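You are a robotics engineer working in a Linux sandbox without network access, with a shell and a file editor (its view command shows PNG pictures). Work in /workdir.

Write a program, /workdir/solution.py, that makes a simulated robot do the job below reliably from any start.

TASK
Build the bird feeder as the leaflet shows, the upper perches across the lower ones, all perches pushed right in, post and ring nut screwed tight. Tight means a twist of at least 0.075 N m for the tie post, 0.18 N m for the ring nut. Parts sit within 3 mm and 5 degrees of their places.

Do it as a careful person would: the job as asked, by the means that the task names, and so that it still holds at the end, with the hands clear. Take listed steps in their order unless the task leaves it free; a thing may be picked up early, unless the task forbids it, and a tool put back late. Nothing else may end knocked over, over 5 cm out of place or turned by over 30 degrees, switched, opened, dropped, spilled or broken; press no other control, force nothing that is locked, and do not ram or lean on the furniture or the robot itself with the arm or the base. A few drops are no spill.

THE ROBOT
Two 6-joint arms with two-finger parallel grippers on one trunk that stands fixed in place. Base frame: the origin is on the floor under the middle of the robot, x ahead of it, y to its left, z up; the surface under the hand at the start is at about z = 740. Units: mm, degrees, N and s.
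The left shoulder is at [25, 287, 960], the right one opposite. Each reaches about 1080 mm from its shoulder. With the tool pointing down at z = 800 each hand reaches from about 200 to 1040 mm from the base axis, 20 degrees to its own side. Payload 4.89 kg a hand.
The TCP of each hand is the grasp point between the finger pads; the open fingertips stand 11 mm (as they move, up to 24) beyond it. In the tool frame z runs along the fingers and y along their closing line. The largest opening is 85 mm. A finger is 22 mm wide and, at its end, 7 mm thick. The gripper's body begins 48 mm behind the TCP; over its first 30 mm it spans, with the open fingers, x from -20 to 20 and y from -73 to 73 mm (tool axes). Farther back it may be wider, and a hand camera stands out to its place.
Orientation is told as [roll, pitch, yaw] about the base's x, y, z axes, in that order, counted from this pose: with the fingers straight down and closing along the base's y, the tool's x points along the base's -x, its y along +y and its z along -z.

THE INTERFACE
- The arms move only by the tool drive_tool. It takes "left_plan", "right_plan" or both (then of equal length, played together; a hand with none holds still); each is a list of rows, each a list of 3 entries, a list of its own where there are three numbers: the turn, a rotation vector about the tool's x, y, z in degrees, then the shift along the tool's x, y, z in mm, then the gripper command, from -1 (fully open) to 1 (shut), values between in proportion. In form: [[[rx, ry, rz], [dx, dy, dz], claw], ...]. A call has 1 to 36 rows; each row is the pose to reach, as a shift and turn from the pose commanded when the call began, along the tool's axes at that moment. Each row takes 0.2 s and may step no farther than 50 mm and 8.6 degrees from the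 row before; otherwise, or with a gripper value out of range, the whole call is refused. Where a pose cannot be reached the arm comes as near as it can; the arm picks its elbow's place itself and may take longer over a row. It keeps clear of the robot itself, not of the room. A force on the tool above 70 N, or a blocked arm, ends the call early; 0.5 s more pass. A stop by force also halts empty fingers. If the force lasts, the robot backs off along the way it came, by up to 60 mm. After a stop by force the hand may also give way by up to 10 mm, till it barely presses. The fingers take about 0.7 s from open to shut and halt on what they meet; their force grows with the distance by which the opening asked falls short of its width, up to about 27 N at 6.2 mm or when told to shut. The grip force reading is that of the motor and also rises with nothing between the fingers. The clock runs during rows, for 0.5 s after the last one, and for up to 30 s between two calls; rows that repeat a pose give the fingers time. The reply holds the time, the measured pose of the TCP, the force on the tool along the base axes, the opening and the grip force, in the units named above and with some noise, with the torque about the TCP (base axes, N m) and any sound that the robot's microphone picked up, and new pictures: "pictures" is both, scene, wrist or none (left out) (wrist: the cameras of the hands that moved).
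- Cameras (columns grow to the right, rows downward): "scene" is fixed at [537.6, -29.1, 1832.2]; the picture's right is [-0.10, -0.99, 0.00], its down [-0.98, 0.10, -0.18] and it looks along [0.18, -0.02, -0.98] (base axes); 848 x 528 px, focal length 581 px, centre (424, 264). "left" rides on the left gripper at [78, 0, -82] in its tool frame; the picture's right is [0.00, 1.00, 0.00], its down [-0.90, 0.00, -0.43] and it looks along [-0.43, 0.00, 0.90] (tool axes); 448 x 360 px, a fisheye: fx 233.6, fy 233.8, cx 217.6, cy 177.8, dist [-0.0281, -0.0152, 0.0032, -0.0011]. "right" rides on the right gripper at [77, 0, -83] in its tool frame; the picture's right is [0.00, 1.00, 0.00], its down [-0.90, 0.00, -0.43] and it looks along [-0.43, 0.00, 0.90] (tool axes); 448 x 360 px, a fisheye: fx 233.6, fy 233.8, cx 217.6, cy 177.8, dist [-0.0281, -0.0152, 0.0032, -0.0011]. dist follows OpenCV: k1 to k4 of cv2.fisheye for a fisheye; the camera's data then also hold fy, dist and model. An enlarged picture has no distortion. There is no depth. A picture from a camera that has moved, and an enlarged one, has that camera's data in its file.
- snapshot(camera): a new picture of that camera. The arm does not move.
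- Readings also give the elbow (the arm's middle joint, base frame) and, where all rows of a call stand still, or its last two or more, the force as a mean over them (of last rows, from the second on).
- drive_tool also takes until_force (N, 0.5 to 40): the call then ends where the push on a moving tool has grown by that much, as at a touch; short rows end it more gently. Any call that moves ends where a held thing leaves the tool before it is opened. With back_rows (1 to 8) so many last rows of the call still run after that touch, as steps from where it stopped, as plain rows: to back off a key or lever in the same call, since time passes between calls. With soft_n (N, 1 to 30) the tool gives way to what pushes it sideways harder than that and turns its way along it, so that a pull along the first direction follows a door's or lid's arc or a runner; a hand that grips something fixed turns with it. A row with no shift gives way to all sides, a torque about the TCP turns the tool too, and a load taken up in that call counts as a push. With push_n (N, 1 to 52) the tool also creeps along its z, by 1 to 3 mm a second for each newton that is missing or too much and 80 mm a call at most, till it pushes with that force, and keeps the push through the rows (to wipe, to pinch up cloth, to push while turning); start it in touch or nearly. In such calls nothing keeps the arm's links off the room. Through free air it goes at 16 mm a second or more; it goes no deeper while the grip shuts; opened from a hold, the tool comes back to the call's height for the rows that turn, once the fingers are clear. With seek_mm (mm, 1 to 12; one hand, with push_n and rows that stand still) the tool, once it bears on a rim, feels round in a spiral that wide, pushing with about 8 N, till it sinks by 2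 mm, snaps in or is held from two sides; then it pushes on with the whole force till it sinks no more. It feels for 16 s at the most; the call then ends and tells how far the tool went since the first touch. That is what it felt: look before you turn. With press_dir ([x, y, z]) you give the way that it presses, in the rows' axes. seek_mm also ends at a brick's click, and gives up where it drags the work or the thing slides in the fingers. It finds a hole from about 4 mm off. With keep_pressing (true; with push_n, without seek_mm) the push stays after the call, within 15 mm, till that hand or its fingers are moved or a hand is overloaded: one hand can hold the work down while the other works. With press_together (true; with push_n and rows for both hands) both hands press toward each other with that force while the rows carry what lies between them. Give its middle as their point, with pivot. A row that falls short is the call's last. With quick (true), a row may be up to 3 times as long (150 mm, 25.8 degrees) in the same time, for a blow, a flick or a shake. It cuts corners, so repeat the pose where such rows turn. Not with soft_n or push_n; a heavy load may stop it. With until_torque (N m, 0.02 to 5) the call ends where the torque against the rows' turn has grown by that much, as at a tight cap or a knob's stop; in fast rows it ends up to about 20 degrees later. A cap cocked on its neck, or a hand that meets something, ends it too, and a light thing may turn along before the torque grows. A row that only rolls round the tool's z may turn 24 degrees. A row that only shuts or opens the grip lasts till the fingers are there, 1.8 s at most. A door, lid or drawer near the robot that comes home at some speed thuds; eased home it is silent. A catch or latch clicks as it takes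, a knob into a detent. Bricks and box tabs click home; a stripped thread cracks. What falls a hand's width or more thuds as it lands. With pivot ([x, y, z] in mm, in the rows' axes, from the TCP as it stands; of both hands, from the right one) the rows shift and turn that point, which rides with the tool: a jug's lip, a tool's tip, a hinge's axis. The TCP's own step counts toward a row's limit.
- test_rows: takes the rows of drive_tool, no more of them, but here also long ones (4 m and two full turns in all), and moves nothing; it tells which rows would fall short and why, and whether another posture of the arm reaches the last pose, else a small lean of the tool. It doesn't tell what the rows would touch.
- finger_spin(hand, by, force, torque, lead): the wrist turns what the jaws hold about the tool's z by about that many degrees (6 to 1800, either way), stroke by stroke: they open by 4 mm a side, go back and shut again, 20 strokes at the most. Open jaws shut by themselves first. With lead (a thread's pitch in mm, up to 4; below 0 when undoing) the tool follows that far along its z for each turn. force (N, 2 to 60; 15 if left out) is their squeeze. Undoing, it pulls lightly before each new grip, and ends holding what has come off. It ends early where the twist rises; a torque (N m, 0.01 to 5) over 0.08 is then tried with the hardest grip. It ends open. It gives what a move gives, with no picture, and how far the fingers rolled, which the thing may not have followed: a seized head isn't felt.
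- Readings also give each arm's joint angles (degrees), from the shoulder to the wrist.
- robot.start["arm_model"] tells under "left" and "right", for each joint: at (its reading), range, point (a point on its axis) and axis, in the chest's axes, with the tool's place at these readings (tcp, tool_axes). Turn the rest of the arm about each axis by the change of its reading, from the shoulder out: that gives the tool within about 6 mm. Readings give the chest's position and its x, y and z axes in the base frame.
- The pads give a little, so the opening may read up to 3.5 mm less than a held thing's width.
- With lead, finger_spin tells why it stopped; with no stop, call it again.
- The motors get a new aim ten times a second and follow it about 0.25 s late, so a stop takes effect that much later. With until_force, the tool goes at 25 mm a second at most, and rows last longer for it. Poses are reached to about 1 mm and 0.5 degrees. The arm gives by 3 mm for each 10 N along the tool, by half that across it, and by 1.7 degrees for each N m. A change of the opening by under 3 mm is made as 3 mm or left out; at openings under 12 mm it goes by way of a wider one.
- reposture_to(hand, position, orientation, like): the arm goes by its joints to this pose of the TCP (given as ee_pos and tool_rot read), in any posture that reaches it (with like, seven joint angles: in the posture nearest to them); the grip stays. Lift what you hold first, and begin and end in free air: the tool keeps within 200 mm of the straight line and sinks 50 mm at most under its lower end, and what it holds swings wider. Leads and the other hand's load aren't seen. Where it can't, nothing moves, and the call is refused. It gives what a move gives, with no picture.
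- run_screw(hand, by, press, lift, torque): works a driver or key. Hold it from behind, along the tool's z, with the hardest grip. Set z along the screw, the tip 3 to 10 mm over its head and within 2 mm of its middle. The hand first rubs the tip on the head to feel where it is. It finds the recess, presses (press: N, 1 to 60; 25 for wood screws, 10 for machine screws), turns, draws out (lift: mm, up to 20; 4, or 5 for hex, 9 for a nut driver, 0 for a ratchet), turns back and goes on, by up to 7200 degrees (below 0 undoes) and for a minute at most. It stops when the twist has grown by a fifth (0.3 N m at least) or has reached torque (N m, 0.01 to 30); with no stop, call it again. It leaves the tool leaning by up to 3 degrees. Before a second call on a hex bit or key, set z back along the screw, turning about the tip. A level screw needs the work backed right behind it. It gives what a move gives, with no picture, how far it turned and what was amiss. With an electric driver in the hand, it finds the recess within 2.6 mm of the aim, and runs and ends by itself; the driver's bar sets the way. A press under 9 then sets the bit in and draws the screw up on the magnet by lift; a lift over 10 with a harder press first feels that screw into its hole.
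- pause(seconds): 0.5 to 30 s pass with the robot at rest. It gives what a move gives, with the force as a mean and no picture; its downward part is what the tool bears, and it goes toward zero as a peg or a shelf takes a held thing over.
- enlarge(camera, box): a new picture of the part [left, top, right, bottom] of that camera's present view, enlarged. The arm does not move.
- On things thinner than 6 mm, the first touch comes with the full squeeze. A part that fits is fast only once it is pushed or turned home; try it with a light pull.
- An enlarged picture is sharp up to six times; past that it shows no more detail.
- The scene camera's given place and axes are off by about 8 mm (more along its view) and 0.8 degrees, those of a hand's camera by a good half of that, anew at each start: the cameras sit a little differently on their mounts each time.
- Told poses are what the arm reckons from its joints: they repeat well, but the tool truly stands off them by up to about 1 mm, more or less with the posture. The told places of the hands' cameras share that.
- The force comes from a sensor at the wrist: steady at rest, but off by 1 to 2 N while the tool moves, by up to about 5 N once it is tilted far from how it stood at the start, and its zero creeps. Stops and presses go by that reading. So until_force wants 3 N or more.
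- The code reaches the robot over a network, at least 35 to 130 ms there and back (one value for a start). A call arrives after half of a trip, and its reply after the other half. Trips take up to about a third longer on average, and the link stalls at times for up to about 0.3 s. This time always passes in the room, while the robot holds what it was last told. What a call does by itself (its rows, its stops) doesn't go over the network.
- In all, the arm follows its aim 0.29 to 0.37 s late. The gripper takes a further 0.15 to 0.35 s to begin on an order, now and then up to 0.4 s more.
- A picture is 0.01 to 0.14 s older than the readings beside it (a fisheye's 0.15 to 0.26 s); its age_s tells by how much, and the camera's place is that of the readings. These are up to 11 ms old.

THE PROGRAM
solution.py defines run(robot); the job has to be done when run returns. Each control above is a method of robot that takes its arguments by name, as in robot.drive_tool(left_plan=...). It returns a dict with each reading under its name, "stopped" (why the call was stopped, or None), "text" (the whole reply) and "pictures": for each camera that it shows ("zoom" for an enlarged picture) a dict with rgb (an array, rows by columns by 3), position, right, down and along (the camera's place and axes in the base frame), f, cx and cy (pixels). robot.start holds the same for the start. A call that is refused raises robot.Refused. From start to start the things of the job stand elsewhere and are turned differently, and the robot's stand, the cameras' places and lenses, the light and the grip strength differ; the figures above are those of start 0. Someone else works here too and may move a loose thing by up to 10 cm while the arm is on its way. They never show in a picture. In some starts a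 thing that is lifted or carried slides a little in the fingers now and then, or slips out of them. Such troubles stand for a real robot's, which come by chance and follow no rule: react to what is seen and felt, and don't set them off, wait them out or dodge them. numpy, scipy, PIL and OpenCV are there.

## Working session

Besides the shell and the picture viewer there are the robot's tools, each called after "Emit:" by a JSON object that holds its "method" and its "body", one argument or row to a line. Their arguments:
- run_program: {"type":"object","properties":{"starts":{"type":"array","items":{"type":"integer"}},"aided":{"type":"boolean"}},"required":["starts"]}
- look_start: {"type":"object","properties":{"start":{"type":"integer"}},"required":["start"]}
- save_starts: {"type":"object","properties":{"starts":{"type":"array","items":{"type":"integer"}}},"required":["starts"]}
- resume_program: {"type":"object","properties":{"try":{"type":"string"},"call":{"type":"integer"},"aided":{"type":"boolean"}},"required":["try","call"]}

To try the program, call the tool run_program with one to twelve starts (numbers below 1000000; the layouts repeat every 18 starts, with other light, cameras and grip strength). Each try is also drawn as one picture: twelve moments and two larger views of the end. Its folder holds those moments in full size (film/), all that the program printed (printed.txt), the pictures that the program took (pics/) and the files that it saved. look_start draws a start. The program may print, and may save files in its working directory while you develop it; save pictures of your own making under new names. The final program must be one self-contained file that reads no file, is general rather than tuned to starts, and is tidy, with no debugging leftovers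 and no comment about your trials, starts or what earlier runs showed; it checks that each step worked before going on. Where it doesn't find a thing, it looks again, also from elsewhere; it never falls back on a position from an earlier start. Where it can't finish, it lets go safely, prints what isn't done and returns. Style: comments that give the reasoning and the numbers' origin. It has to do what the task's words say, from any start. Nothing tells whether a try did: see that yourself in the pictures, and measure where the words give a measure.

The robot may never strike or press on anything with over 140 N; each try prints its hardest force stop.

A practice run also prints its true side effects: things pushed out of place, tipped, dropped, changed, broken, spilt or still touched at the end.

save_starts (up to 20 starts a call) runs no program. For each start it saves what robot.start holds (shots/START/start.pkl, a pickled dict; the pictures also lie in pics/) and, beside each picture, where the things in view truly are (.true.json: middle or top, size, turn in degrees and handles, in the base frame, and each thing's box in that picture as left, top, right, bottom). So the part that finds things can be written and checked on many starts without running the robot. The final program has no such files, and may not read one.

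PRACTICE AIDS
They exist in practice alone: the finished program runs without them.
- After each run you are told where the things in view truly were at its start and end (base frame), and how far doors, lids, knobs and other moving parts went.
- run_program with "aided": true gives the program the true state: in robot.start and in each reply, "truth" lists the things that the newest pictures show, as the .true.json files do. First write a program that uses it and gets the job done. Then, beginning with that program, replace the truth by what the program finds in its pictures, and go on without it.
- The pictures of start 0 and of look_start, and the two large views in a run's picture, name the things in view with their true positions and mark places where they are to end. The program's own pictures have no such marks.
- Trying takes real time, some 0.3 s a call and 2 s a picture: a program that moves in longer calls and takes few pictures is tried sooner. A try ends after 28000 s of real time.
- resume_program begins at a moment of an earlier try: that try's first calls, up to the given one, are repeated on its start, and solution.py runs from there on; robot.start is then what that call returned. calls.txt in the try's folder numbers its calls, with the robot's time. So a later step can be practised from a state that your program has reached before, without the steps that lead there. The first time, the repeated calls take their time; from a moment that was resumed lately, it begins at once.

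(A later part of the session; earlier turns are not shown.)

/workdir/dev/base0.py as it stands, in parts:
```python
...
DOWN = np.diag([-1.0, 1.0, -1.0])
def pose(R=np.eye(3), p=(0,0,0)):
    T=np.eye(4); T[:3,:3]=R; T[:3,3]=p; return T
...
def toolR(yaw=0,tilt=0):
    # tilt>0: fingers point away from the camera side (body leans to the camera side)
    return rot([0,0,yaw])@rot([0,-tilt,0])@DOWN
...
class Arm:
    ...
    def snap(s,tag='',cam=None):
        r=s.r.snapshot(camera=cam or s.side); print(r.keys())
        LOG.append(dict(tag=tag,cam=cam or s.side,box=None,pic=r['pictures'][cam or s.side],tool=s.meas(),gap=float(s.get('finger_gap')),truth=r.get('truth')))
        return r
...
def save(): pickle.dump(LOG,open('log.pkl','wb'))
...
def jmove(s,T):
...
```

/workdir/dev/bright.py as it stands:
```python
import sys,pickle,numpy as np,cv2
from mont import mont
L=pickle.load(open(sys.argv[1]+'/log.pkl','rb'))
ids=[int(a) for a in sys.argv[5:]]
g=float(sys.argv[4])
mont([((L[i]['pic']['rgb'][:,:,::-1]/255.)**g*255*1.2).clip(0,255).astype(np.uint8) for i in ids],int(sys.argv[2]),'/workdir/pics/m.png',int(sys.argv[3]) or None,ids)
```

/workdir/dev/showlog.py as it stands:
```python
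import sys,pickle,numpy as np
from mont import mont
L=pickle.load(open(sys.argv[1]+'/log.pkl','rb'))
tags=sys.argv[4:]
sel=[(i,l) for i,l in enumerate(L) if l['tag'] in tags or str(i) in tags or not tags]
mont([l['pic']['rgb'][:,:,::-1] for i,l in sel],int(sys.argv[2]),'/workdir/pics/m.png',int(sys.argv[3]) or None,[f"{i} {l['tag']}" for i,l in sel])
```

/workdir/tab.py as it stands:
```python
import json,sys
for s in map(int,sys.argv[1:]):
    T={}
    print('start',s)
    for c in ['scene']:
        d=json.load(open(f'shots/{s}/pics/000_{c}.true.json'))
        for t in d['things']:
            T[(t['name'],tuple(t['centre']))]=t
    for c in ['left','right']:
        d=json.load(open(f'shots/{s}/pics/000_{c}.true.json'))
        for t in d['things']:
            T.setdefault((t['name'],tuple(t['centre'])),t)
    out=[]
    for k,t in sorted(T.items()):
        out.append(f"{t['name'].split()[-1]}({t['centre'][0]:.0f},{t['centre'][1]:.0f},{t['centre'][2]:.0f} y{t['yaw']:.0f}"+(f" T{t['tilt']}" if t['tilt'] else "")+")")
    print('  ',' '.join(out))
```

View /workdir/start0/pics/000_scene.png

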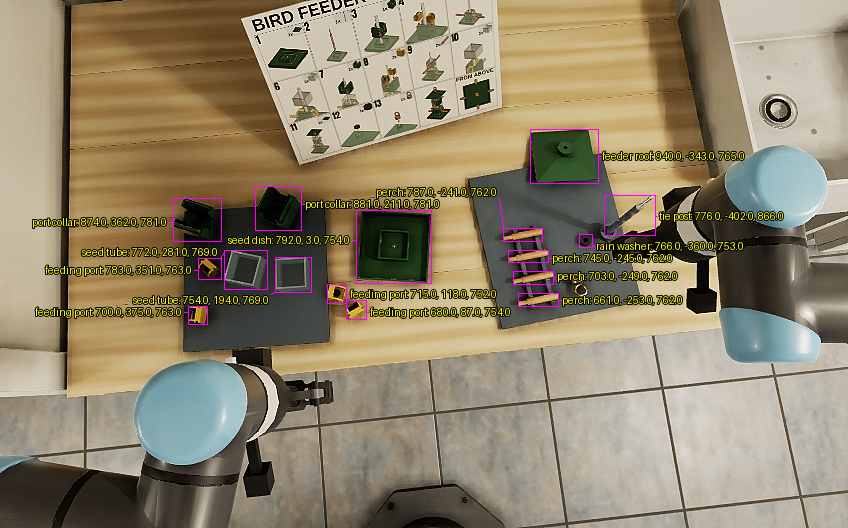

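```bash
cd /workdir; python3 tab.py $(seq 0 17); ls pics; cat dev/mont.py; cat shots/0/pics/000_scene.true.json | head -c 2500
```

```text
start 0
   roof(940,-343,765 y176 T13) port(680,87,754 y24) port(700,375,763 y79) port(715,118,752 y38 T90) port(783,351,763 y136) perch(661,-253,762 y-85) perch(703,-249,762 y-85) perch(745,-245,762 y-85) perch(787,-241,762 y-85) collar(874,362,781 y66) collar(881,211,781 y-30) washer(766,-360,753 y-103) dish(792,3,754 y-99) tube(754,194,769 y-92) tube(772,281,769 y72) post(776,-402,866 y-85)
start 1
   roof(993,-260,765 y-21 T11) port(691,357,763 y-174) port(730,230,763 y174) port(781,443,763 y22) port(857,255,763 y50) perch(720,-168,762 y-90) perch(762,-168,762 y-90) perch(804,-168,762 y-90) perch(846,-168,762 y-90) collar(913,413,781 y11) collar(1007,316,772 y3) washer(859,-352,753 y176) dish(840,73,754 y-106) tube(754,339,769 y15) tube(787,220,769 y-176) post(820,-328,866 y-90)
start 2
   roof(884,-348,767 y-104) port(666,387,763 y-159) port(671,232,763 y92) port(711,173,763 y-174) port(826,309,763 y51) perch(670,-218,762 y-90) perch(712,-218,762 y-90) perch(754,-218,762 y-90) perch(796,-218,762 y-90) collar(889,382,781 y89) collar(900,287,781 y37) washer(636,-322,753 y-115) dish(777,-8,754 y-57) tube(764,288,769 y102) tube(818,184,769 y-64) post(770,-378,866 y-90)
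start 3
   roof(911,-270,767 y-160) port(642,290,763 y81) port(671,410,763 y92) port(686,369,763 y-108) port(755,207,763 y-26) perch(667,-194,762 y-84) perch(709,-190,762 y-84) perch(751,-185,762 y-84) perch(793,-181,762 y-84) collar(926,395,776 y50 T11) collar(932,210,777 y-13 T12) washer(717,-332,753 y76) dish(805,1,754 y-91) tube(662,127,760 y-171) tube(744,306,769 y-94) post(784,-342,866 y-84)
start 4
   roof(916,-293,767 y-173) port(652,308,763 y-135) port(681,253,763 y-61) port(789,361,763 y67) port(828,270,763 y-114) perch(663,-172,762 y-90) perch(705,-172,762 y-90) perch(747,-172,762 y-90) perch(789,-173,762 y-90) collar(922,254,778 y-179 T19) collar(956,430,772 y99) washer(662,-346,753 y-77) dish(791,7,754 y-73) tube(755,242,769 y21) tube(759,432,769 y-145) post(762,-332,866 y-90)
start 5
   roof(911,-324,767 y-33) port(647,288,763 y-6) port(705,209,763 y27) port(764,382,763 y-33) port(776,178,763 y24) perch(670,-218,762 y-90) perch(712,-218,762 y-90) perch(754,-218,762 y-90) perch(796,-218,762 y-90) collar(839,302,781 y157) collar(879,168,781 y40) washer(709,-296,753 y81) dish(795,-15,754 y-114) tube(658,87,760 y176) tube(672,388,769 y-18) post(770,-378,866 y-90)
start 6
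   roof(983,-424,767 y-16) port(699,214,763 y-114) port(761,290,763 y-128) port(833,271,763 y22) port(844,19,754 y-100) perch(721,-337,762 y-87) perch(763,-334,762 y-87) perch(805,-332,762 y-87) perch(847,-330,762 y-87) collar(910,232,781 y-67) collar(963,59,776 y79 T11) washer(788,-478,753 y112) dish(874,-126,754 y-97) tube(703,64,769 y-132) tube(801,154,769 y-156) post(830,-490,866 y-87)
start 7
   roof(1056,-351,758 y13) port(693,33,754 y33) port(708,223,763 y-26) port(829,89,763 y177) port(871,264,763 y92) perch(697,-295,762 y-91) perch(739,-296,762 y-91) perch(781,-297,762 y-91) perch(823,-297,762 y-91) collar(904,322,781 y-173) collar(944,163,781 y-36) washer(831,-402,753 y10) dish(841,-91,754 y-119) tube(729,130,769 y-170) tube(791,282,769 y-122) post(794,-456,866 y-91)
start 8
   roof(960,-379,763 y-69 T9) port(644,179,763 y-133) port(750,338,763 y-77) port(797,103,763 y-180) port(799,177,763 y-14) perch(682,-268,762 y-94) perch(724,-271,762 y-94) perch(766,-273,762 y-94) perch(808,-276,762 y-94) collar(867,239,781 y-164) collar(886,324,776 y-106 T11) washer(673,-455,753 y-40) dish(763,-71,754 y-89) tube(673,245,769 y5) tube(716,98,769 y74) post(771,-434,866 y-94)
start 9
   roof(1006,-330,767 y81) port(757,395,763 y144) port(759,194,763 y-17) port(798,110,755 y14 T90) port(919,274,763 y47) perch(779,-212,762 y-92) perch(821,-214,762 y-92) perch(863,-215,762 y-92) perch(905,-216,762 y-92) collar(962,358,781 y-90) collar(1011,142,776 y51 T11) washer(765,-296,753 y-154) dish(854,10,754 y-118) tube(745,318,769 y-99) tube(866,348,769 y-110) post(875,-375,866 y-92)
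start 10
   roof(929,-452,767 y-87) port(694,82,763 y-6) port(720,7,752 y74 T90) port(736,154,763 y146) port(796,186,763 y46) perch(726,-340,762 y-87) perch(768,-338,762 y-87) perch(810,-336,762 y-87) perch(852,-334,762 y-87) collar(895,174,781 y74) collar(958,21,776 y177 T11) washer(759,-430,753 y-140) dish(818,-130,754 y-53) tube(805,32,768 y-46 T13) tube(808,295,769 y32) post(833,-495,866 y-87)
start 11
   roof(1034,-327,759 y-65 T1) port(690,348,763 y-166) port(701,87,754 y149) port(749,309,763 y173) port(815,394,763 y58) perch(718,-219,762 y-92) perch(760,-221,762 y-92) perch(802,-223,762 y-92) perch(844,-225,762 y-92) collar(951,251,776 y83 T11) collar(983,361,776 y-111 T11) washer(827,-323,753 y20) dish(870,24,754 y-112) tube(766,215,769 y129) tube(859,216,769 y-118) post(811,-383,866 y-92)
start 12
   roof(919,-206,767 y-146) port(651,410,763 y120) port(706,390,763 y1) port(756,452,763 y-98) port(831,406,763 y105) perch(670,-118,762 y-90) perch(712,-118,762 y-90) perch(754,-118,762 y-90) perch(796,-118,762 y-90) collar(855,471,781 y-173) collar(860,319,781 y-101) washer(810,-190,753 y65) dish(762,73,754 y-84) tube(732,249,769 y11) tube(777,342,769 y-179) post(770,-278,866 y-90)
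start 13
   roof(895,-349,767 y3) port(647,221,763 y-10) port(658,373,763 y-177) port(673,86,754 y-67) port(818,344,763 y-158) perch(680,-221,762 y-94) perch(722,-224,762 y-94) perch(764,-227,762 y-94) perch(806,-229,762 y-94) collar(884,382,781 y40) collar(914,192,776 y59 T11) washer(706,-292,753 y-147) dish(819,5,754 y-86) tube(728,313,769 y11) tube(748,396,769 y-98) post(770,-387,866 y-94)
start 14
   roof(1004,-224,767 y-58) port(773,405,763 y180) port(778,219,754 y-102) port(818,391,763 y119) port(924,242,763 y-105) perch(777,-119,762 y-90) perch(819,-119,762 y-90) perch(861,-119,762 y-90) perch(903,-119,762 y-90) collar(978,445,781 y-17) collar(980,342,781 y163) washer(840,-268,753 y-50) dish(903,119,754 y-104) tube(836,295,769 y-143) tube(870,485,769 y-138) post(877,-279,866 y-90)
start 15
   roof(963,-297,763 y-144 T9) port(704,408,763 y57) port(705,255,763 y-82) port(806,185,763 y-42) port(821,447,763 y26) perch(682,-180,762 y-92) perch(724,-181,762 y-92) perch(766,-183,762 y-92) perch(808,-184,762 y-92) collar(899,305,781 y124) collar(928,407,778 y-10 T19) washer(724,-327,753 y166) dish(782,47,754 y-98) tube(662,170,765 y86 T10) tube(770,325,769 y115) post(776,-343,866 y-92)
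start 16
   roof(860,-295,767 y-89) port(669,432,763 y127) port(676,342,763 y-67) port(696,188,763 y-112) port(805,177,760 y-134 T23) perch(660,-177,762 y-89) perch(702,-176,762 y-89) perch(744,-176,762 y-89) perch(786,-175,762 y-89) collar(860,407,781 y-90) collar(875,332,781 y101) washer(768,-277,753 y94) dish(821,45,754 y-115) tube(690,248,769 y-91) tube(765,408,769 y89) post(763,-335,866 y-89)
start 17
   roof(957,-406,763 y8 T10) port(664,244,763 y-80) port(674,294,763 y45) port(675,-14,754 y95) port(711,216,763 y-168) perch(672,-328,762 y-91) perch(714,-328,762 y-91) perch(756,-329,762 y-91) perch(798,-329,762 y-91) collar(899,149,781 y8) collar(1029,258,772 y126) washer(792,-405,753 y47) dish(814,-134,754 y-71) tube(769,295,769 y-136) tube(802,57,769 y-60) post(770,-488,866 y-91)
all0.png
all1.png
all2.png
hands.png
m.png
import sys,cv2,numpy as np,glob
def mont(ims,cols,out,w=None,labels=None):
    if w: ims=[cv2.resize(i,(w,int(i.shape[0]*w/i.shape[1])),interpolation=cv2.INTER_AREA if w<i.shape[1] else cv2.INTER_CUBIC) for i in ims]
    H=max(i.shape[0] for i in ims);W=max(i.shape[1] for i in ims)
    rows=(len(ims)+cols-1)//cols
    M=np.zeros((rows*H,cols*W,3),np.uint8)
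    for k,i in enumerate(ims):
        i=i.copy()
        if labels: cv2.putText(i,str(labels[k]),(4,16),0,.5,(0,0,255),1,cv2.LINE_AA)
        M[k//cols*H:k//cols*H+i.shape[0],k%cols*W:k%cols*W+i.shape[1]]=i
    cv2.imwrite(out,M)
if __name__=='__main__':
    cols=int(sys.argv[1]); w=int(sys.argv[2]); fs=sys.argv[3:]
    mont([cv2.imread(f) for f in fs],cols,'/workdir/pics/m.png',w or None,[f.split('/')[-1][:-4] for f in fs])
{"time_s": 0.0, "things": [{"name": "seed dish", "centre": [792.0, 3.0, 754.0], "size": [134.0, 134.0, 28.0], "yaw": -99.0, "tilt": 0, "foot_top_z": [740.0, 768.0], "box": [356, 210, 431, 283]}, {"name": "port collar", "centre": [874.0, 362.0, 781.0], "size": [56.0, 56.0, 64.0], "yaw": 66.0, "tilt": 0, "foot_top_z": [749.0, 813.0], "box": [173, 198, 221, 241]}, {"name": "feeding port", "centre": [783.0, 351.0, 763.0], "size": [24.0, 30.0, 28.0], "yaw": 136.0, "tilt": 0, "foot_top_z": [749.0, 777.0], "box": [198, 258, 221, 279]}, {"name": "perch", "centre": [661.0, -253.0, 762.0], "size": [75.0, 12.0, 12.0], "yaw": -85.0, "tilt": 0, "foot_top_z": [756.0, 768.0], "box": [518, 293, 558, 306]}, {"name": "feeding port", "centre": [680.0, 87.0, 754.0], "size": [24.0, 30.0, 28.0], "yaw": 24.0, "tilt": 0, "foot_top_z": [740.0, 768.0], "box": [346, 300, 366, 319]}, {"name": "perch", "centre": [703.0, -249.0, 762.0], "size": [75.0, 12.0, 12.0], "yaw": -85.0, "tilt": 0, "foot_top_z": [756.0, 768.0], "box": [513, 271, 553, 284]}, {"name": "seed tube", "centre": [772.0, 281.0, 769.0], "size": [56.0, 56.0, 40.0], "yaw": 72.0, "tilt": 0, "foot_top_z": [749.0, 789.0], "box": [224, 250, 267, 289]}, {"name": "port collar", "centre": [881.0, 211.0, 781.0], "size": [56.0, 56.0, 64.0], "yaw": -30.0, "tilt": 0, "foot_top_z": [749.0, 813.0], "box": [255, 186, 301, 230]},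 {"name": "feeding port", "centre": [700.0, 375.0, 763.0], "size": [24.0, 30.0, 28.0], "yaw": 79.0, "tilt": 0, "foot_top_z": [749.0, 777.0], "box": [188, 306, 207, 324]}, {"name": "perch", "centre": [745.0, -245.0, 762.0], "size": [75.0, 12.0, 12.0], "yaw": -85.0, "tilt": 0, "foot_top_z": [756.0, 768.0], "box": [508, 250, 548, 262]}, {"name": "feeding port", "centre": [715.0, 118.0, 752.0], "size": [24.0, 30.0, 28.0], "yaw": 38.0, "tilt": 90, "foot_top_z": [740.0, 764.0], "box": [327, 284, 346, 303]}, {"name": "perch", "centre": [787.0, -241.0, 762.0], "size": [75.0, 12.0, 12.0], "yaw": -85.0, "tilt": 0, "foot_top_z": [756.0, 768.0], "box": [503, 228, 542, 241]}, {"name": "seed tube", "centre": [754.0, 194.0, 769.0], "size": [56.0, 56.0, 40.0], "yaw": -92.0, "tilt": 0, "foot_top_z": [749.0, 789.0], "box": [275, 257, 311, 292]}, {"name": "feeder roof", "centre": [940.0, -343.0, 765.0], "size": [116.0, 116.0, 36.0], "yaw": 176.0, "tilt": 13, "foot_top_z": [733.0, 798.0], "box": [530, 129, 598, 183]}, {"name": "rain washer", "centre": [766.0, -360.0, 753.0], "size": [22.0, 22.0, 9.0], "yaw": -103.0, "tilt": 0, "foot
```

```bash
cd /workdir; ls runs/002_start0 runs/002_start0/pics runs/003_start0 runs/003_start0/pics runs/004_start0 | head -80; python3 -c "
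import pickle
for r in ['003','004','005','006']:
    try:
        L=pickle.load(open(f'runs/{r}_start0/log.pkl','rb')); print(r,[(i,l['tag']) for i,l in enumerate(L)])
    except Exception as e: print(r,e)
"
```

```text
runs/002_start0:
calls.txt
film
film.png
pics
printed.txt
solution.py

runs/002_start0/pics:
000_left.json
000_left.png
000_right.json
000_right.png
000_scene.json
000_scene.png
001_zoom.json
001_zoom.png
002_zoom.json
002_zoom.png
003_zoom.json
003_zoom.png
004_zoom.json
004_zoom.png
005_zoom.json
005_zoom.png
006_zoom.json
006_zoom.png
007_zoom.json
007_zoom.png
008_zoom.json
008_zoom.png
009_zoom.json
009_zoom.png

runs/003_start0:
calls.txt
film
film.png
pics
printed.txt
solution.py

runs/003_start0/pics:
000_left.json
000_left.png
000_right.json
000_right.png
000_scene.json
000_scene.png
001_zoom.json
001_zoom.png

runs/004_start0:
calls.txt
film
film.png
log.pkl
pics
printed.txt
solution.py
003 [Errno 2] No such file or directory: 'runs/003_start0/log.pkl'
004 [(0, 'full'), (1, 'fingers'), (2, 'finger'), (3, 'ports'), (4, 'ports'), (5, 'ports'), (6, 'ports'), (7, 'ports'), (8, 'ports'), (9, 'dish'), (10, 'dish'), (11, 'dish'), (12, 'dish'), (13, 'dish'), (14, 'dish')]
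005 [(0, 'finger'), (1, 'finger'), (2, 'finger'), (3, 'finger'), (4, 'dish'), (5, 'dish'), (6, 'dish'), (7, 'dish'), (8, 'dish'), (9, 'dish'), (10, 'dish'), (11, 'dish'), (12, 'dish'), (13, 'tube'), (14, 'tube'), (15, 'tube'), (16, 'tube'), (17, 'tube'), (18, 'tube'), (19, 'tube'), (20, 'collar'), (21, 'collar'), (22, 'collar'), (23, 'collar'), (24, 'collar'), (25, 'collar'), (26, 'port'), (27, 'port'), (28, 'port'), (29, 'port'), (30, 'port'), (31, 'port'), (32, 'port'), (33, 'port'), (34, 'dish'), (35, 'dish'), (36, 'dish'), (37, 'dish'), (38, 'dish'), (39, 'rack'), (40, 'rack'), (41, 'rack'), (42, 'rack'), (43, 'perch'), (44, 'perch'), (45, 'perch'), (46, 'perch'), (47, 'nut'), (48, 'nut'), (49, 'nut'), (50, 'nut'), (51, 'nut'), (52, 'nut'), (53, 'washer'), (54, 'washer'), (55, 'washer'), (56, 'holder'), (57, 'holder'), (58, 'posttop'), (59, 'posttop'), (60, 'post'), (61, 'post'), (62, 'roof'), (63, 'roof')]
006 [(0, 'nut'), (1, 'nut'), (2, 'nut'), (3, 'nut'), (4, 'washer'), (5, 'washer'), (6, 'posttop'), (7, 'posttop'), (8, 'post'), (9, 'post'), (10, 'pregrasp'), (11, 'grasp'), (12, 'held'), (13, 'postfoot'), (14, 'postfoot'), (15, 'postfoot'), (16, 'postfoot'), (17, 'gripper'), (18, 'mate'), (19, 'mate'), (20, 'held')]
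```

```bash
cd /workdir; python3 dev/mont.py 3 640 runs/002_start0/pics/00[1-9]_zoom.png; cp pics/m.png pics/leaf.png; cd dev; python3 bright.py ../runs/005_start0 5 360 0.6 4 13 20 22 26 28 39 41 62 63
```

```text
(no output)
```

View /workdir/pics/leaf.png

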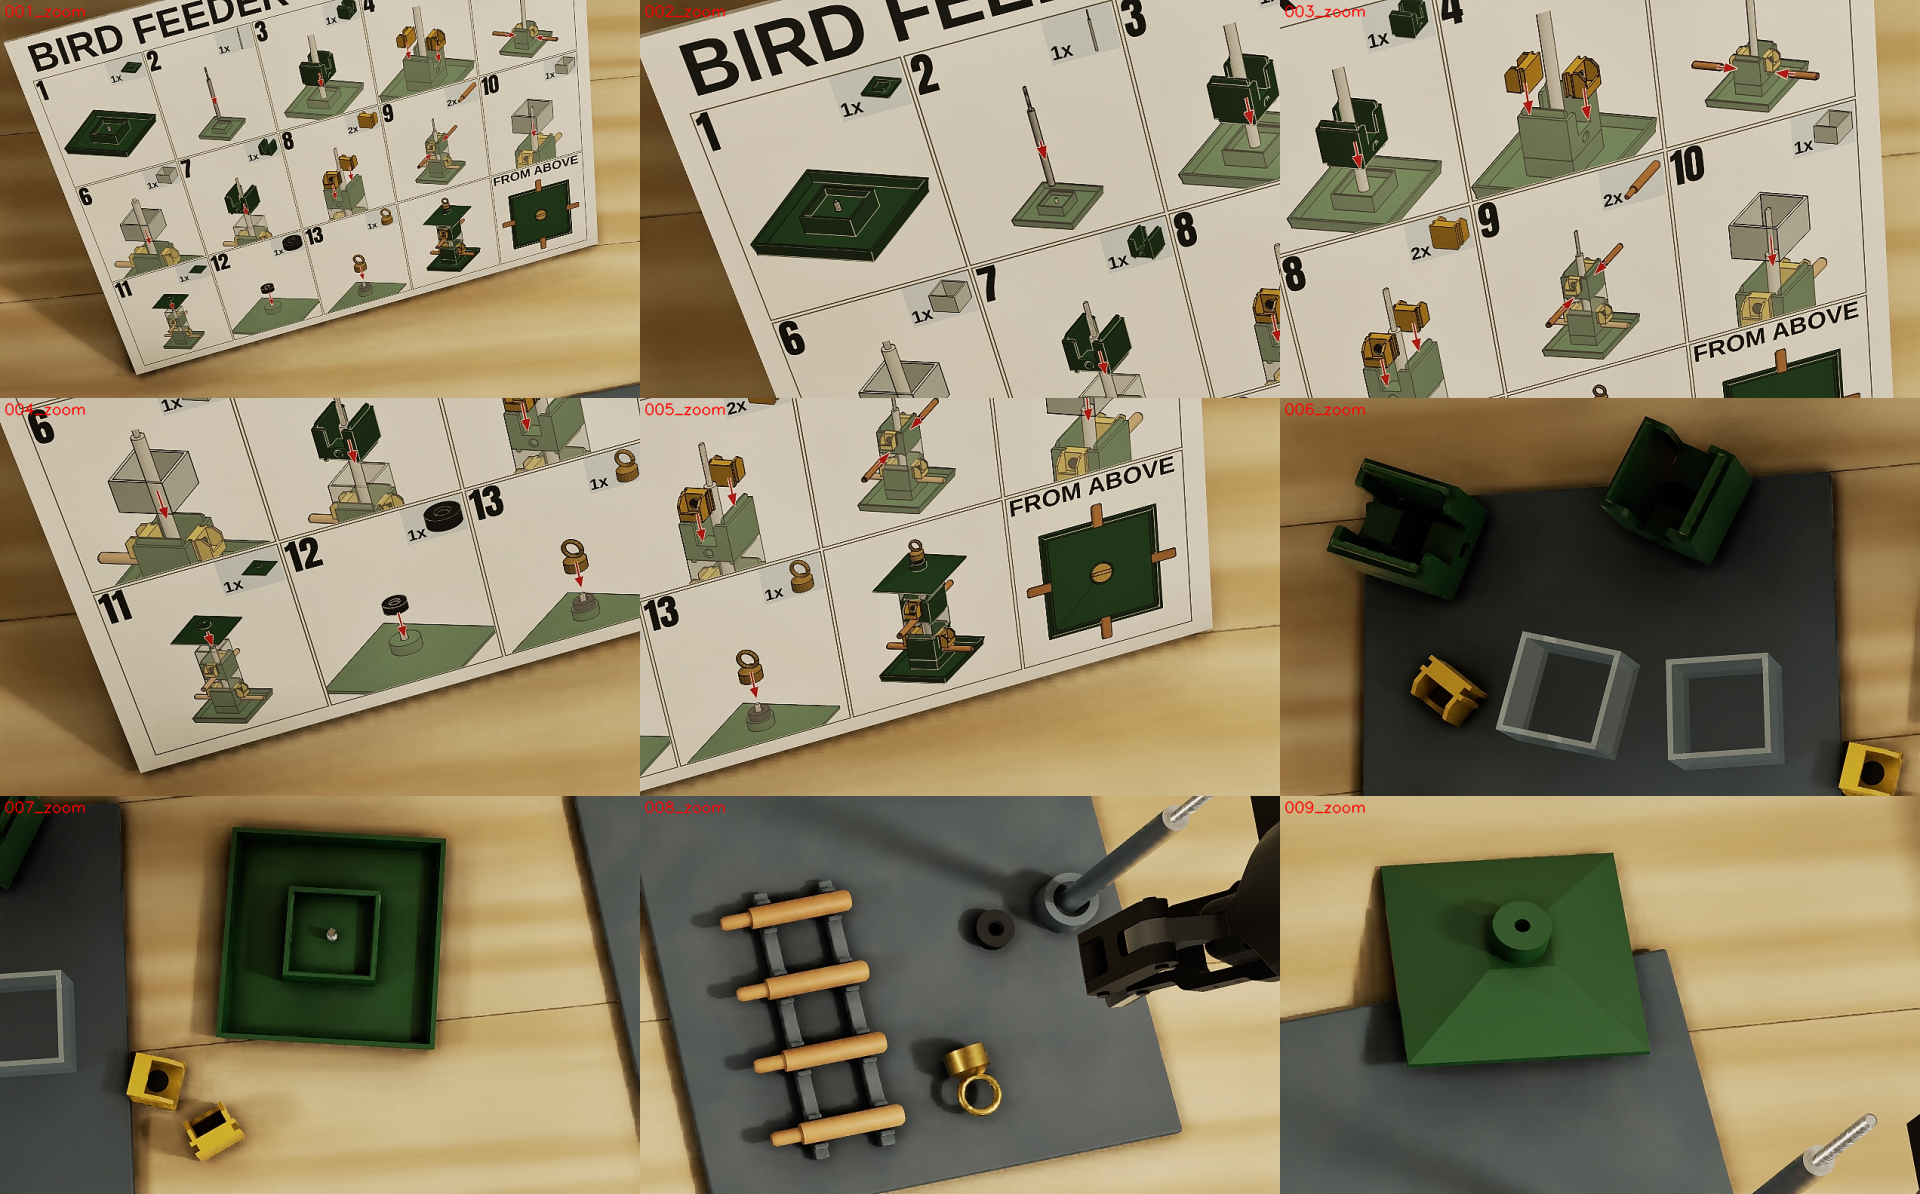

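View /workdir/pics/m.png

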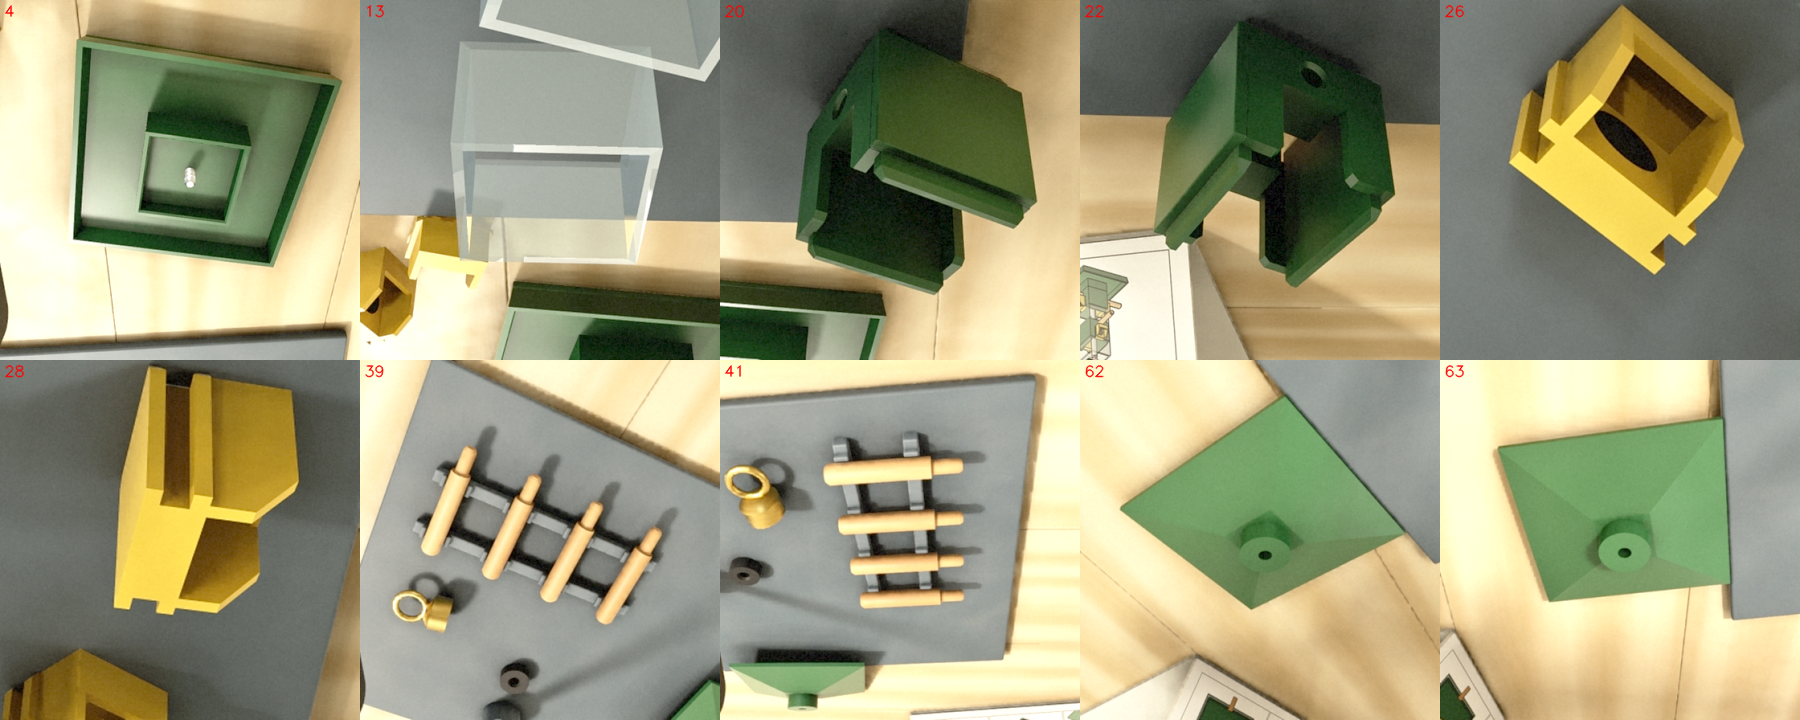

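```bash
cd /workdir; python3 dev/mont.py 4 490 $(for i in $(seq 0 17); do echo shots/$i/pics/000_scene.png; done); python3 -c "
import pickle,numpy as np
np.set_printoptions(precision=2,suppress=True)
for i in range(18):
    s=pickle.load(open(f'shots/{i}/start.pkl','rb')); p=s['pictures']['scene']
    print(i,np.round(p['position']),np.array(p['along']),round(p['f']),np.round(s['left_ee_pos']),np.round(s['right_ee_pos']),s['chest position'])
"
```

```text
0 [ 538.  -29. 1832.] [ 0.18 -0.02 -0.98] 581 [ 538.  155. 1093.] [ 679. -362. 1051.] [0.0, -0.0, 960.0]
1 [ 522. -141. 1796.] [ 0.24  0.14 -0.96] 582 [ 514.  222. 1127.] [ 504. -245. 1048.] [-0.2, 0.0, 960.0]
2 [ 542.   41. 1862.] [ 0.19 -0.04 -0.98] 725 [ 622.  216. 1062.] [ 505. -242. 1089.] [0.0, 0.1, 960.1]
3 [ 518.   41. 1849.] [ 0.21 -0.04 -0.98] 572 [ 634.  299. 1124.] [ 525. -196. 1103.] [0.1, 0.1, 960.0]
4 [ 446. -140. 1854.] [ 0.25  0.13 -0.96] 606 [ 641.  248. 1070.] [ 509. -234. 1049.] [0.1, -0.0, 960.0]
5 [ 547. -138. 1825.] [ 0.16  0.09 -0.98] 544 [ 641.  182. 1033.] [ 508. -237. 1130.] [-0.0, 0.1, 960.3]
6 [ 670.  154. 1805.] [ 0.11 -0.26 -0.96] 524 [ 553.   90. 1096.] [ 482. -285. 1126.] [-0.0, -0.1, 959.8]
7 [ 590. -289. 1792.] [ 0.15  0.21 -0.96] 542 [ 537.  160. 1058.] [ 524. -392. 1052.] [0.1, 0.2, 960.0]
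8 [ 516.   11. 1842.] [ 0.24 -0.06 -0.97] 725 [ 535.  166. 1131.] [ 546. -343. 1033.] [0.2, 0.0, 960.0]
9 [ 671. -194. 1808.] [ 0.15  0.21 -0.97] 546 [ 666.  246. 1035.] [ 531. -178. 1101.] [0.0, -0.1, 960.0]
10 [ 585.  -90. 1843.] [ 0.18 -0.02 -0.98] 725 [ 554.   82. 1052.] [ 592. -422. 1130.] [0.0, -0.2, 960.0]
11 [ 607. -108. 1843.] [ 0.14  0.05 -0.99] 580 [ 580.  174. 1063.] [ 605. -231. 1108.] [0.0, 0.0, 959.9]
12 [ 292. -348. 1594.] [ 0.44  0.43 -0.79] 681 [ 651.  315. 1028.] [ 672. -248. 1048.] [0.3, -0.1, 959.8]
13 [ 505.  151. 1833.] [ 0.25 -0.15 -0.96] 697 [ 533.  176. 1040.] [ 639. -250. 1028.] [-0.2, 0.0, 959.9]
14 [ 632.  166. 1831.] [ 0.19 -0.06 -0.98] 699 [ 548.  340. 1119.] [ 629. -212. 1096.] [0.1, -0.1, 960.1]
15 [ 555. -207. 1818.] [ 0.16  0.22 -0.96] 543 [ 574.  213. 1105.] [ 536. -284. 1113.] [0.1, 0.1, 960.1]
16 [ 454.   21. 1805.] [ 0.26 -0.   -0.97] 659 [ 493.  266. 1121.] [ 524. -197. 1072.] [-0.1, 0.1, 959.8]
17 [ 551. -136. 1899.] [ 0.15  0.01 -0.99] 636 [ 535.  167. 1131.] [ 493. -395. 1126.] [0.1, -0.0, 959.9]
```

View /workdir/pics/m.png

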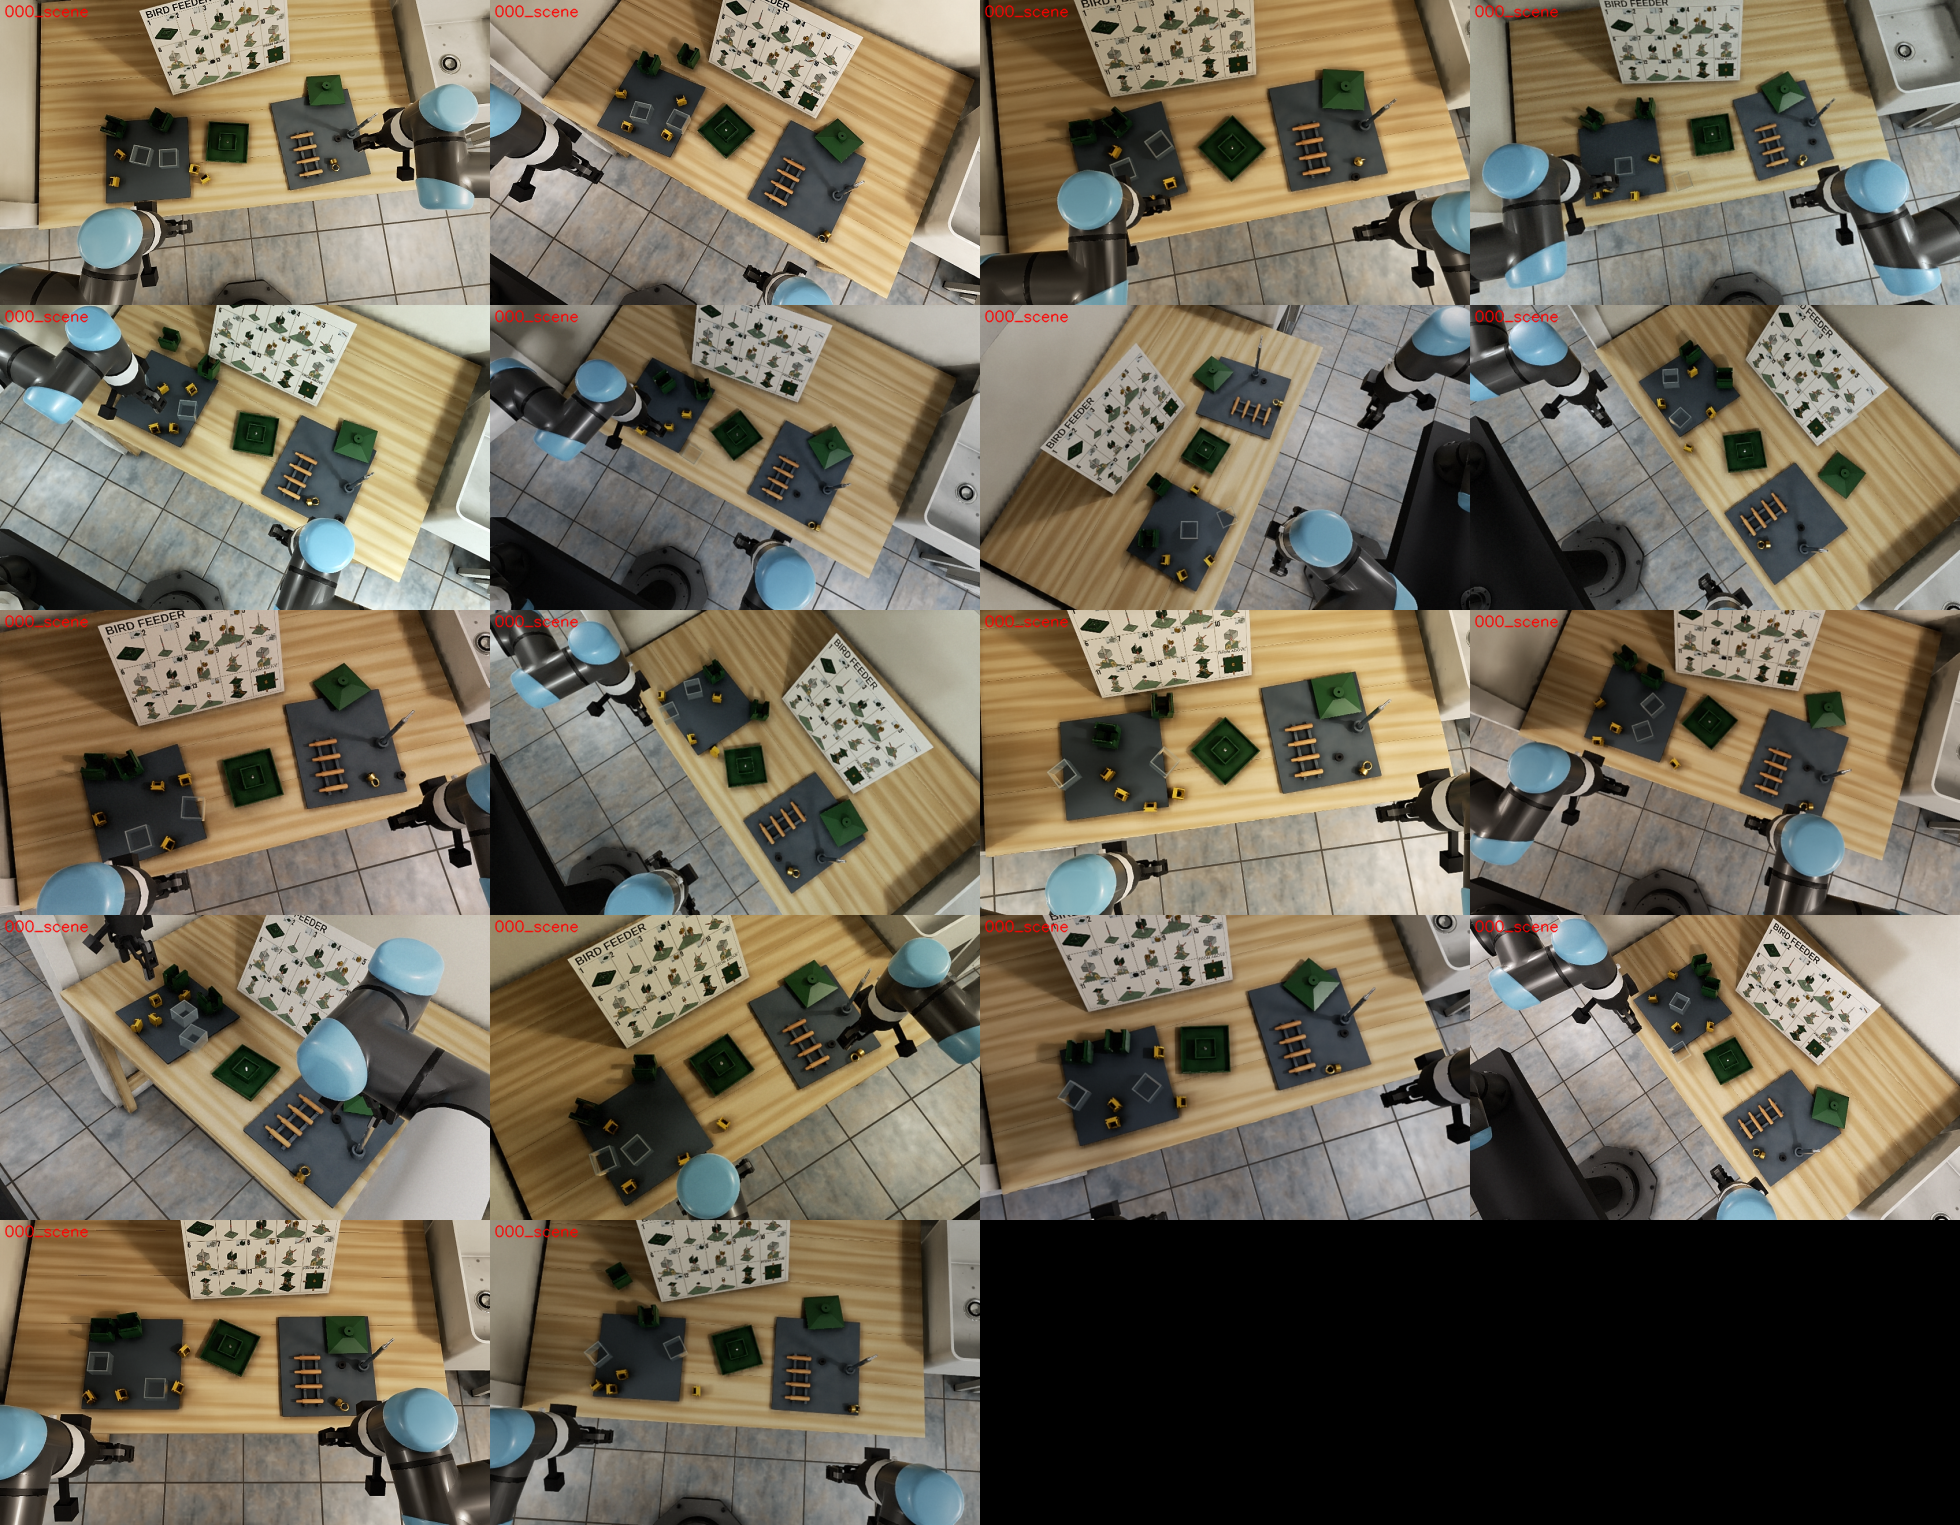

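```bash
cd /workdir; cat > dev/e5.py <<'E'
def run(robot):
    L=Arm(robot,'left'); R=Arm(robot,'right')
    for A,s in((L,1),(R,-1)):
        A.jmove(pose(DOWN,[350,400*s,980]))
    t=time.time()
    out=dict(full=robot.snapshot(camera='scene')['pictures']['scene'],tiles={})
    for i in range(4):
        for j in range(4):
            r=robot.enlarge(camera='scene',box=[212*i,132*j,212*i+212,132*j+132]); out['tiles'][i,j]=r['pictures']['zoom']
    print(time.time()-t, r.keys())
    pickle.dump(out,open('tiles.pkl','wb'))
    for A,s in((L,1),(R,-1)):
        for yaw in (0,50*s):
            A.jmove(pose(toolR(yaw,80),[560,330*s,1150])); A.snap('room')
        A.jmove(pose(DOWN,[350,400*s,980]))
    save()
E
cat dev/base0.py dev/e5.py > solution.py
```

```text
(no output)
```

Emit:
{"method": "run_program", "body": {
  "starts": [12]
}}

```text
start 12: the program ran to its end; ended at 25 s after 29 calls; force stops 0; side effects: none; picture: runs/008_start12/film.png
truly, at the start (base frame, mm): seed dish middle [762.0, 73.0, 754.0], turned -84.0 degrees; port collar middle [855.0, 471.0, 781.0], turned -173.0 degrees; feeding port middle [831.0, 406.0, 763.0], turned 105.0 degrees; perch middle [670.0, -118.0, 762.0], turned -90.0 degrees; feeding port middle [651.0, 410.0, 763.0], turned 120.0 degrees; perch middle [712.0, -118.0, 762.0], turned -90.0 degrees; seed tube middle [777.0, 342.0, 769.0], turned -179.0 degrees; port collar middle [860.0, 319.0, 781.0], turned -101.0 degrees; feeding port middle [756.0, 452.0, 763.0], turned -98.0 degrees; perch middle [754.0, -118.0, 762.0], turned -90.0 degrees; feeding port middle [706.0, 390.0, 763.0], turned 1.0 degrees; perch middle [796.0, -118.0, 762.0], turned -90.0 degrees; seed tube middle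 [732.0, 249.0, 769.0], turned 11.0 degrees; feeder roof middle [919.0, -206.0, 767.0], turned -146.0 degrees; rain washer middle [810.0, -190.0, 753.0], turned 65.0 degrees; tie post middle [770.0, -278.0, 866.0], turned -90.0 degrees
truly, at the end (base frame, mm): seed dish middle [762.0, 73.0, 754.0], turned -84.0 degrees; port collar middle [855.0, 471.0, 781.0], turned -173.0 degrees; feeding port middle [831.0, 406.0, 763.0], turned 105.0 degrees; perch middle [670.0, -118.0, 762.0], turned -90.0 degrees; feeding port middle [651.0, 410.0, 763.0], turned 120.0 degrees; perch middle [712.0, -118.0, 762.0], turned -90.0 degrees; seed tube middle [777.0, 342.0, 769.0], turned -179.0 degrees; port collar middle [860.0, 319.0, 781.0], turned -101.0 degrees; feeding port middle [756.0, 452.0, 763.0], turned -98.0 degrees; perch middle [754.0, -118.0, 762.0], turned -90.0 degrees; feeding port middle [706.0, 390.0, 763.0], turned 1.0 degrees; perch middle [796.0, -118.0, 762.0], turned -90.0 degrees; seed tube middle [732.0, 249.0, 769.0], turned 11.0 degrees; feeder roof middle [919.0, -206.0, 767.0], turned -146.0 degrees; rain washer middle [810.0, -190.0, 753.0], turned 65.0 degrees; tie post middle [770.0, -278.0, 866.0], turned -90.0 degrees
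2.5 left jto [350. 400. 980.] err [-0.4 -0.4 -0.4] [0.1 0.  0. ] [ 0.   -0.11  0.15  0.04 -0.1   0.  ]
5.2 right jto [ 350. -400.  980.] err [-0.3  0.1 -0.1] [ 0.1 -0.1  0.1] [ 0.1  -0.01  0.05  0.14  0.    0.2 ]
10.029890060424805 dict_keys(['stopped', 'text', '4.00 times; it has an f, cx and cy of its own', 'pictures'])
9.9 left jto [ 560.  330. 1150.] err [-0.1  0.3  0. ] [ 0.01 -0.   -0.07] [-0.02 -0.03  0.02  0.03 -0.07  0.05]
dict_keys(['stopped', 'text', 'taken', 'pictures'])
12.3 left jto [ 560.  330. 1150.] err [ 0.2 -0.3 -0.5] [ 0.   -0.   -0.05] [ 0.02  0.15 -0.    0.17  0.04  0.  ]
dict_keys(['stopped', 'text', 'taken', 'pictures'])
16.1 left jto [350. 400. 980.] err [-0.3 -0.7 -0.3] [ 0.1 -0.2 -0.1] [-0.1  -0.21  0.15  0.04 -0.2   0.  ]
19.0 right jto [ 560. -330. 1150.] err [-0.6  0.  -0.6] [0.09 0.2  0.09] [ 0.18 -0.13  0.02 -0.27  0.33  0.05]
dict_keys(['stopped', 'text', 'taken', 'pictures'])
21.4 right jto [ 560. -330. 1150.] err [ 0.   0.6 -0.3] [-0.02 -0.    0.23] [ 0.02  0.05 -0.   -0.03  0.04  0.3 ]
dict_keys(['stopped', 'text', 'taken', 'pictures'])
25.2 right jto [ 350. -400.  980.] err [-0.1  1.   0.6] [-0.1 -0.1 -0.2] [ 0.   -0.11 -0.05 -0.06 -0.2  -0.2 ]
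```

```bash
cd /workdir; cd dev; python3 showlog.py ../runs/008_start12 4 448; cp ../pics/m.png ../pics/room.png; python3 -c "
import pickle,numpy as np,cv2
d=pickle.load(open('../runs/008_start12/tiles.pkl','rb'))
M=np.zeros((2112,3392,3),np.uint8)
for (i,j),p in d['tiles'].items():
    M[528*j:528*j+528,848*i:848*i+848]=p['rgb']; print(i,j,p['f'],p['cx']+848*i,p['cy']+528*j,end='; ')
cv2.imwrite('../pics/m.png',cv2.resize(M[:,:,::-1],None,fx=.5,fy=.5,interpolation=cv2.INTER_AREA))
print(d['full']['f'],d['full']['cx'])
"
```

```text
0 0 2725.2 1696.0 1056.0; 0 1 2725.2 1696.0 1056.0; 0 2 2725.2 1696.0 1056.0; 0 3 2725.2 1696.0 1056.0; 1 0 2725.2 1696.0 1056.0; 1 1 2725.2 1696.0 1056.0; 1 2 2725.2 1696.0 1056.0; 1 3 2725.2 1696.0 1056.0; 2 0 2725.2 1696.0 1056.0; 2 1 2725.2 1696.0 1056.0; 2 2 2725.2 1696.0 1056.0; 2 3 2725.2 1696.0 1056.0; 3 0 2725.2 1696.0 1056.0; 3 1 2725.2 1696.0 1056.0; 3 2 2725.2 1696.0 1056.0; 3 3 2725.2 1696.0 1056.0; 681.3 424.0
```

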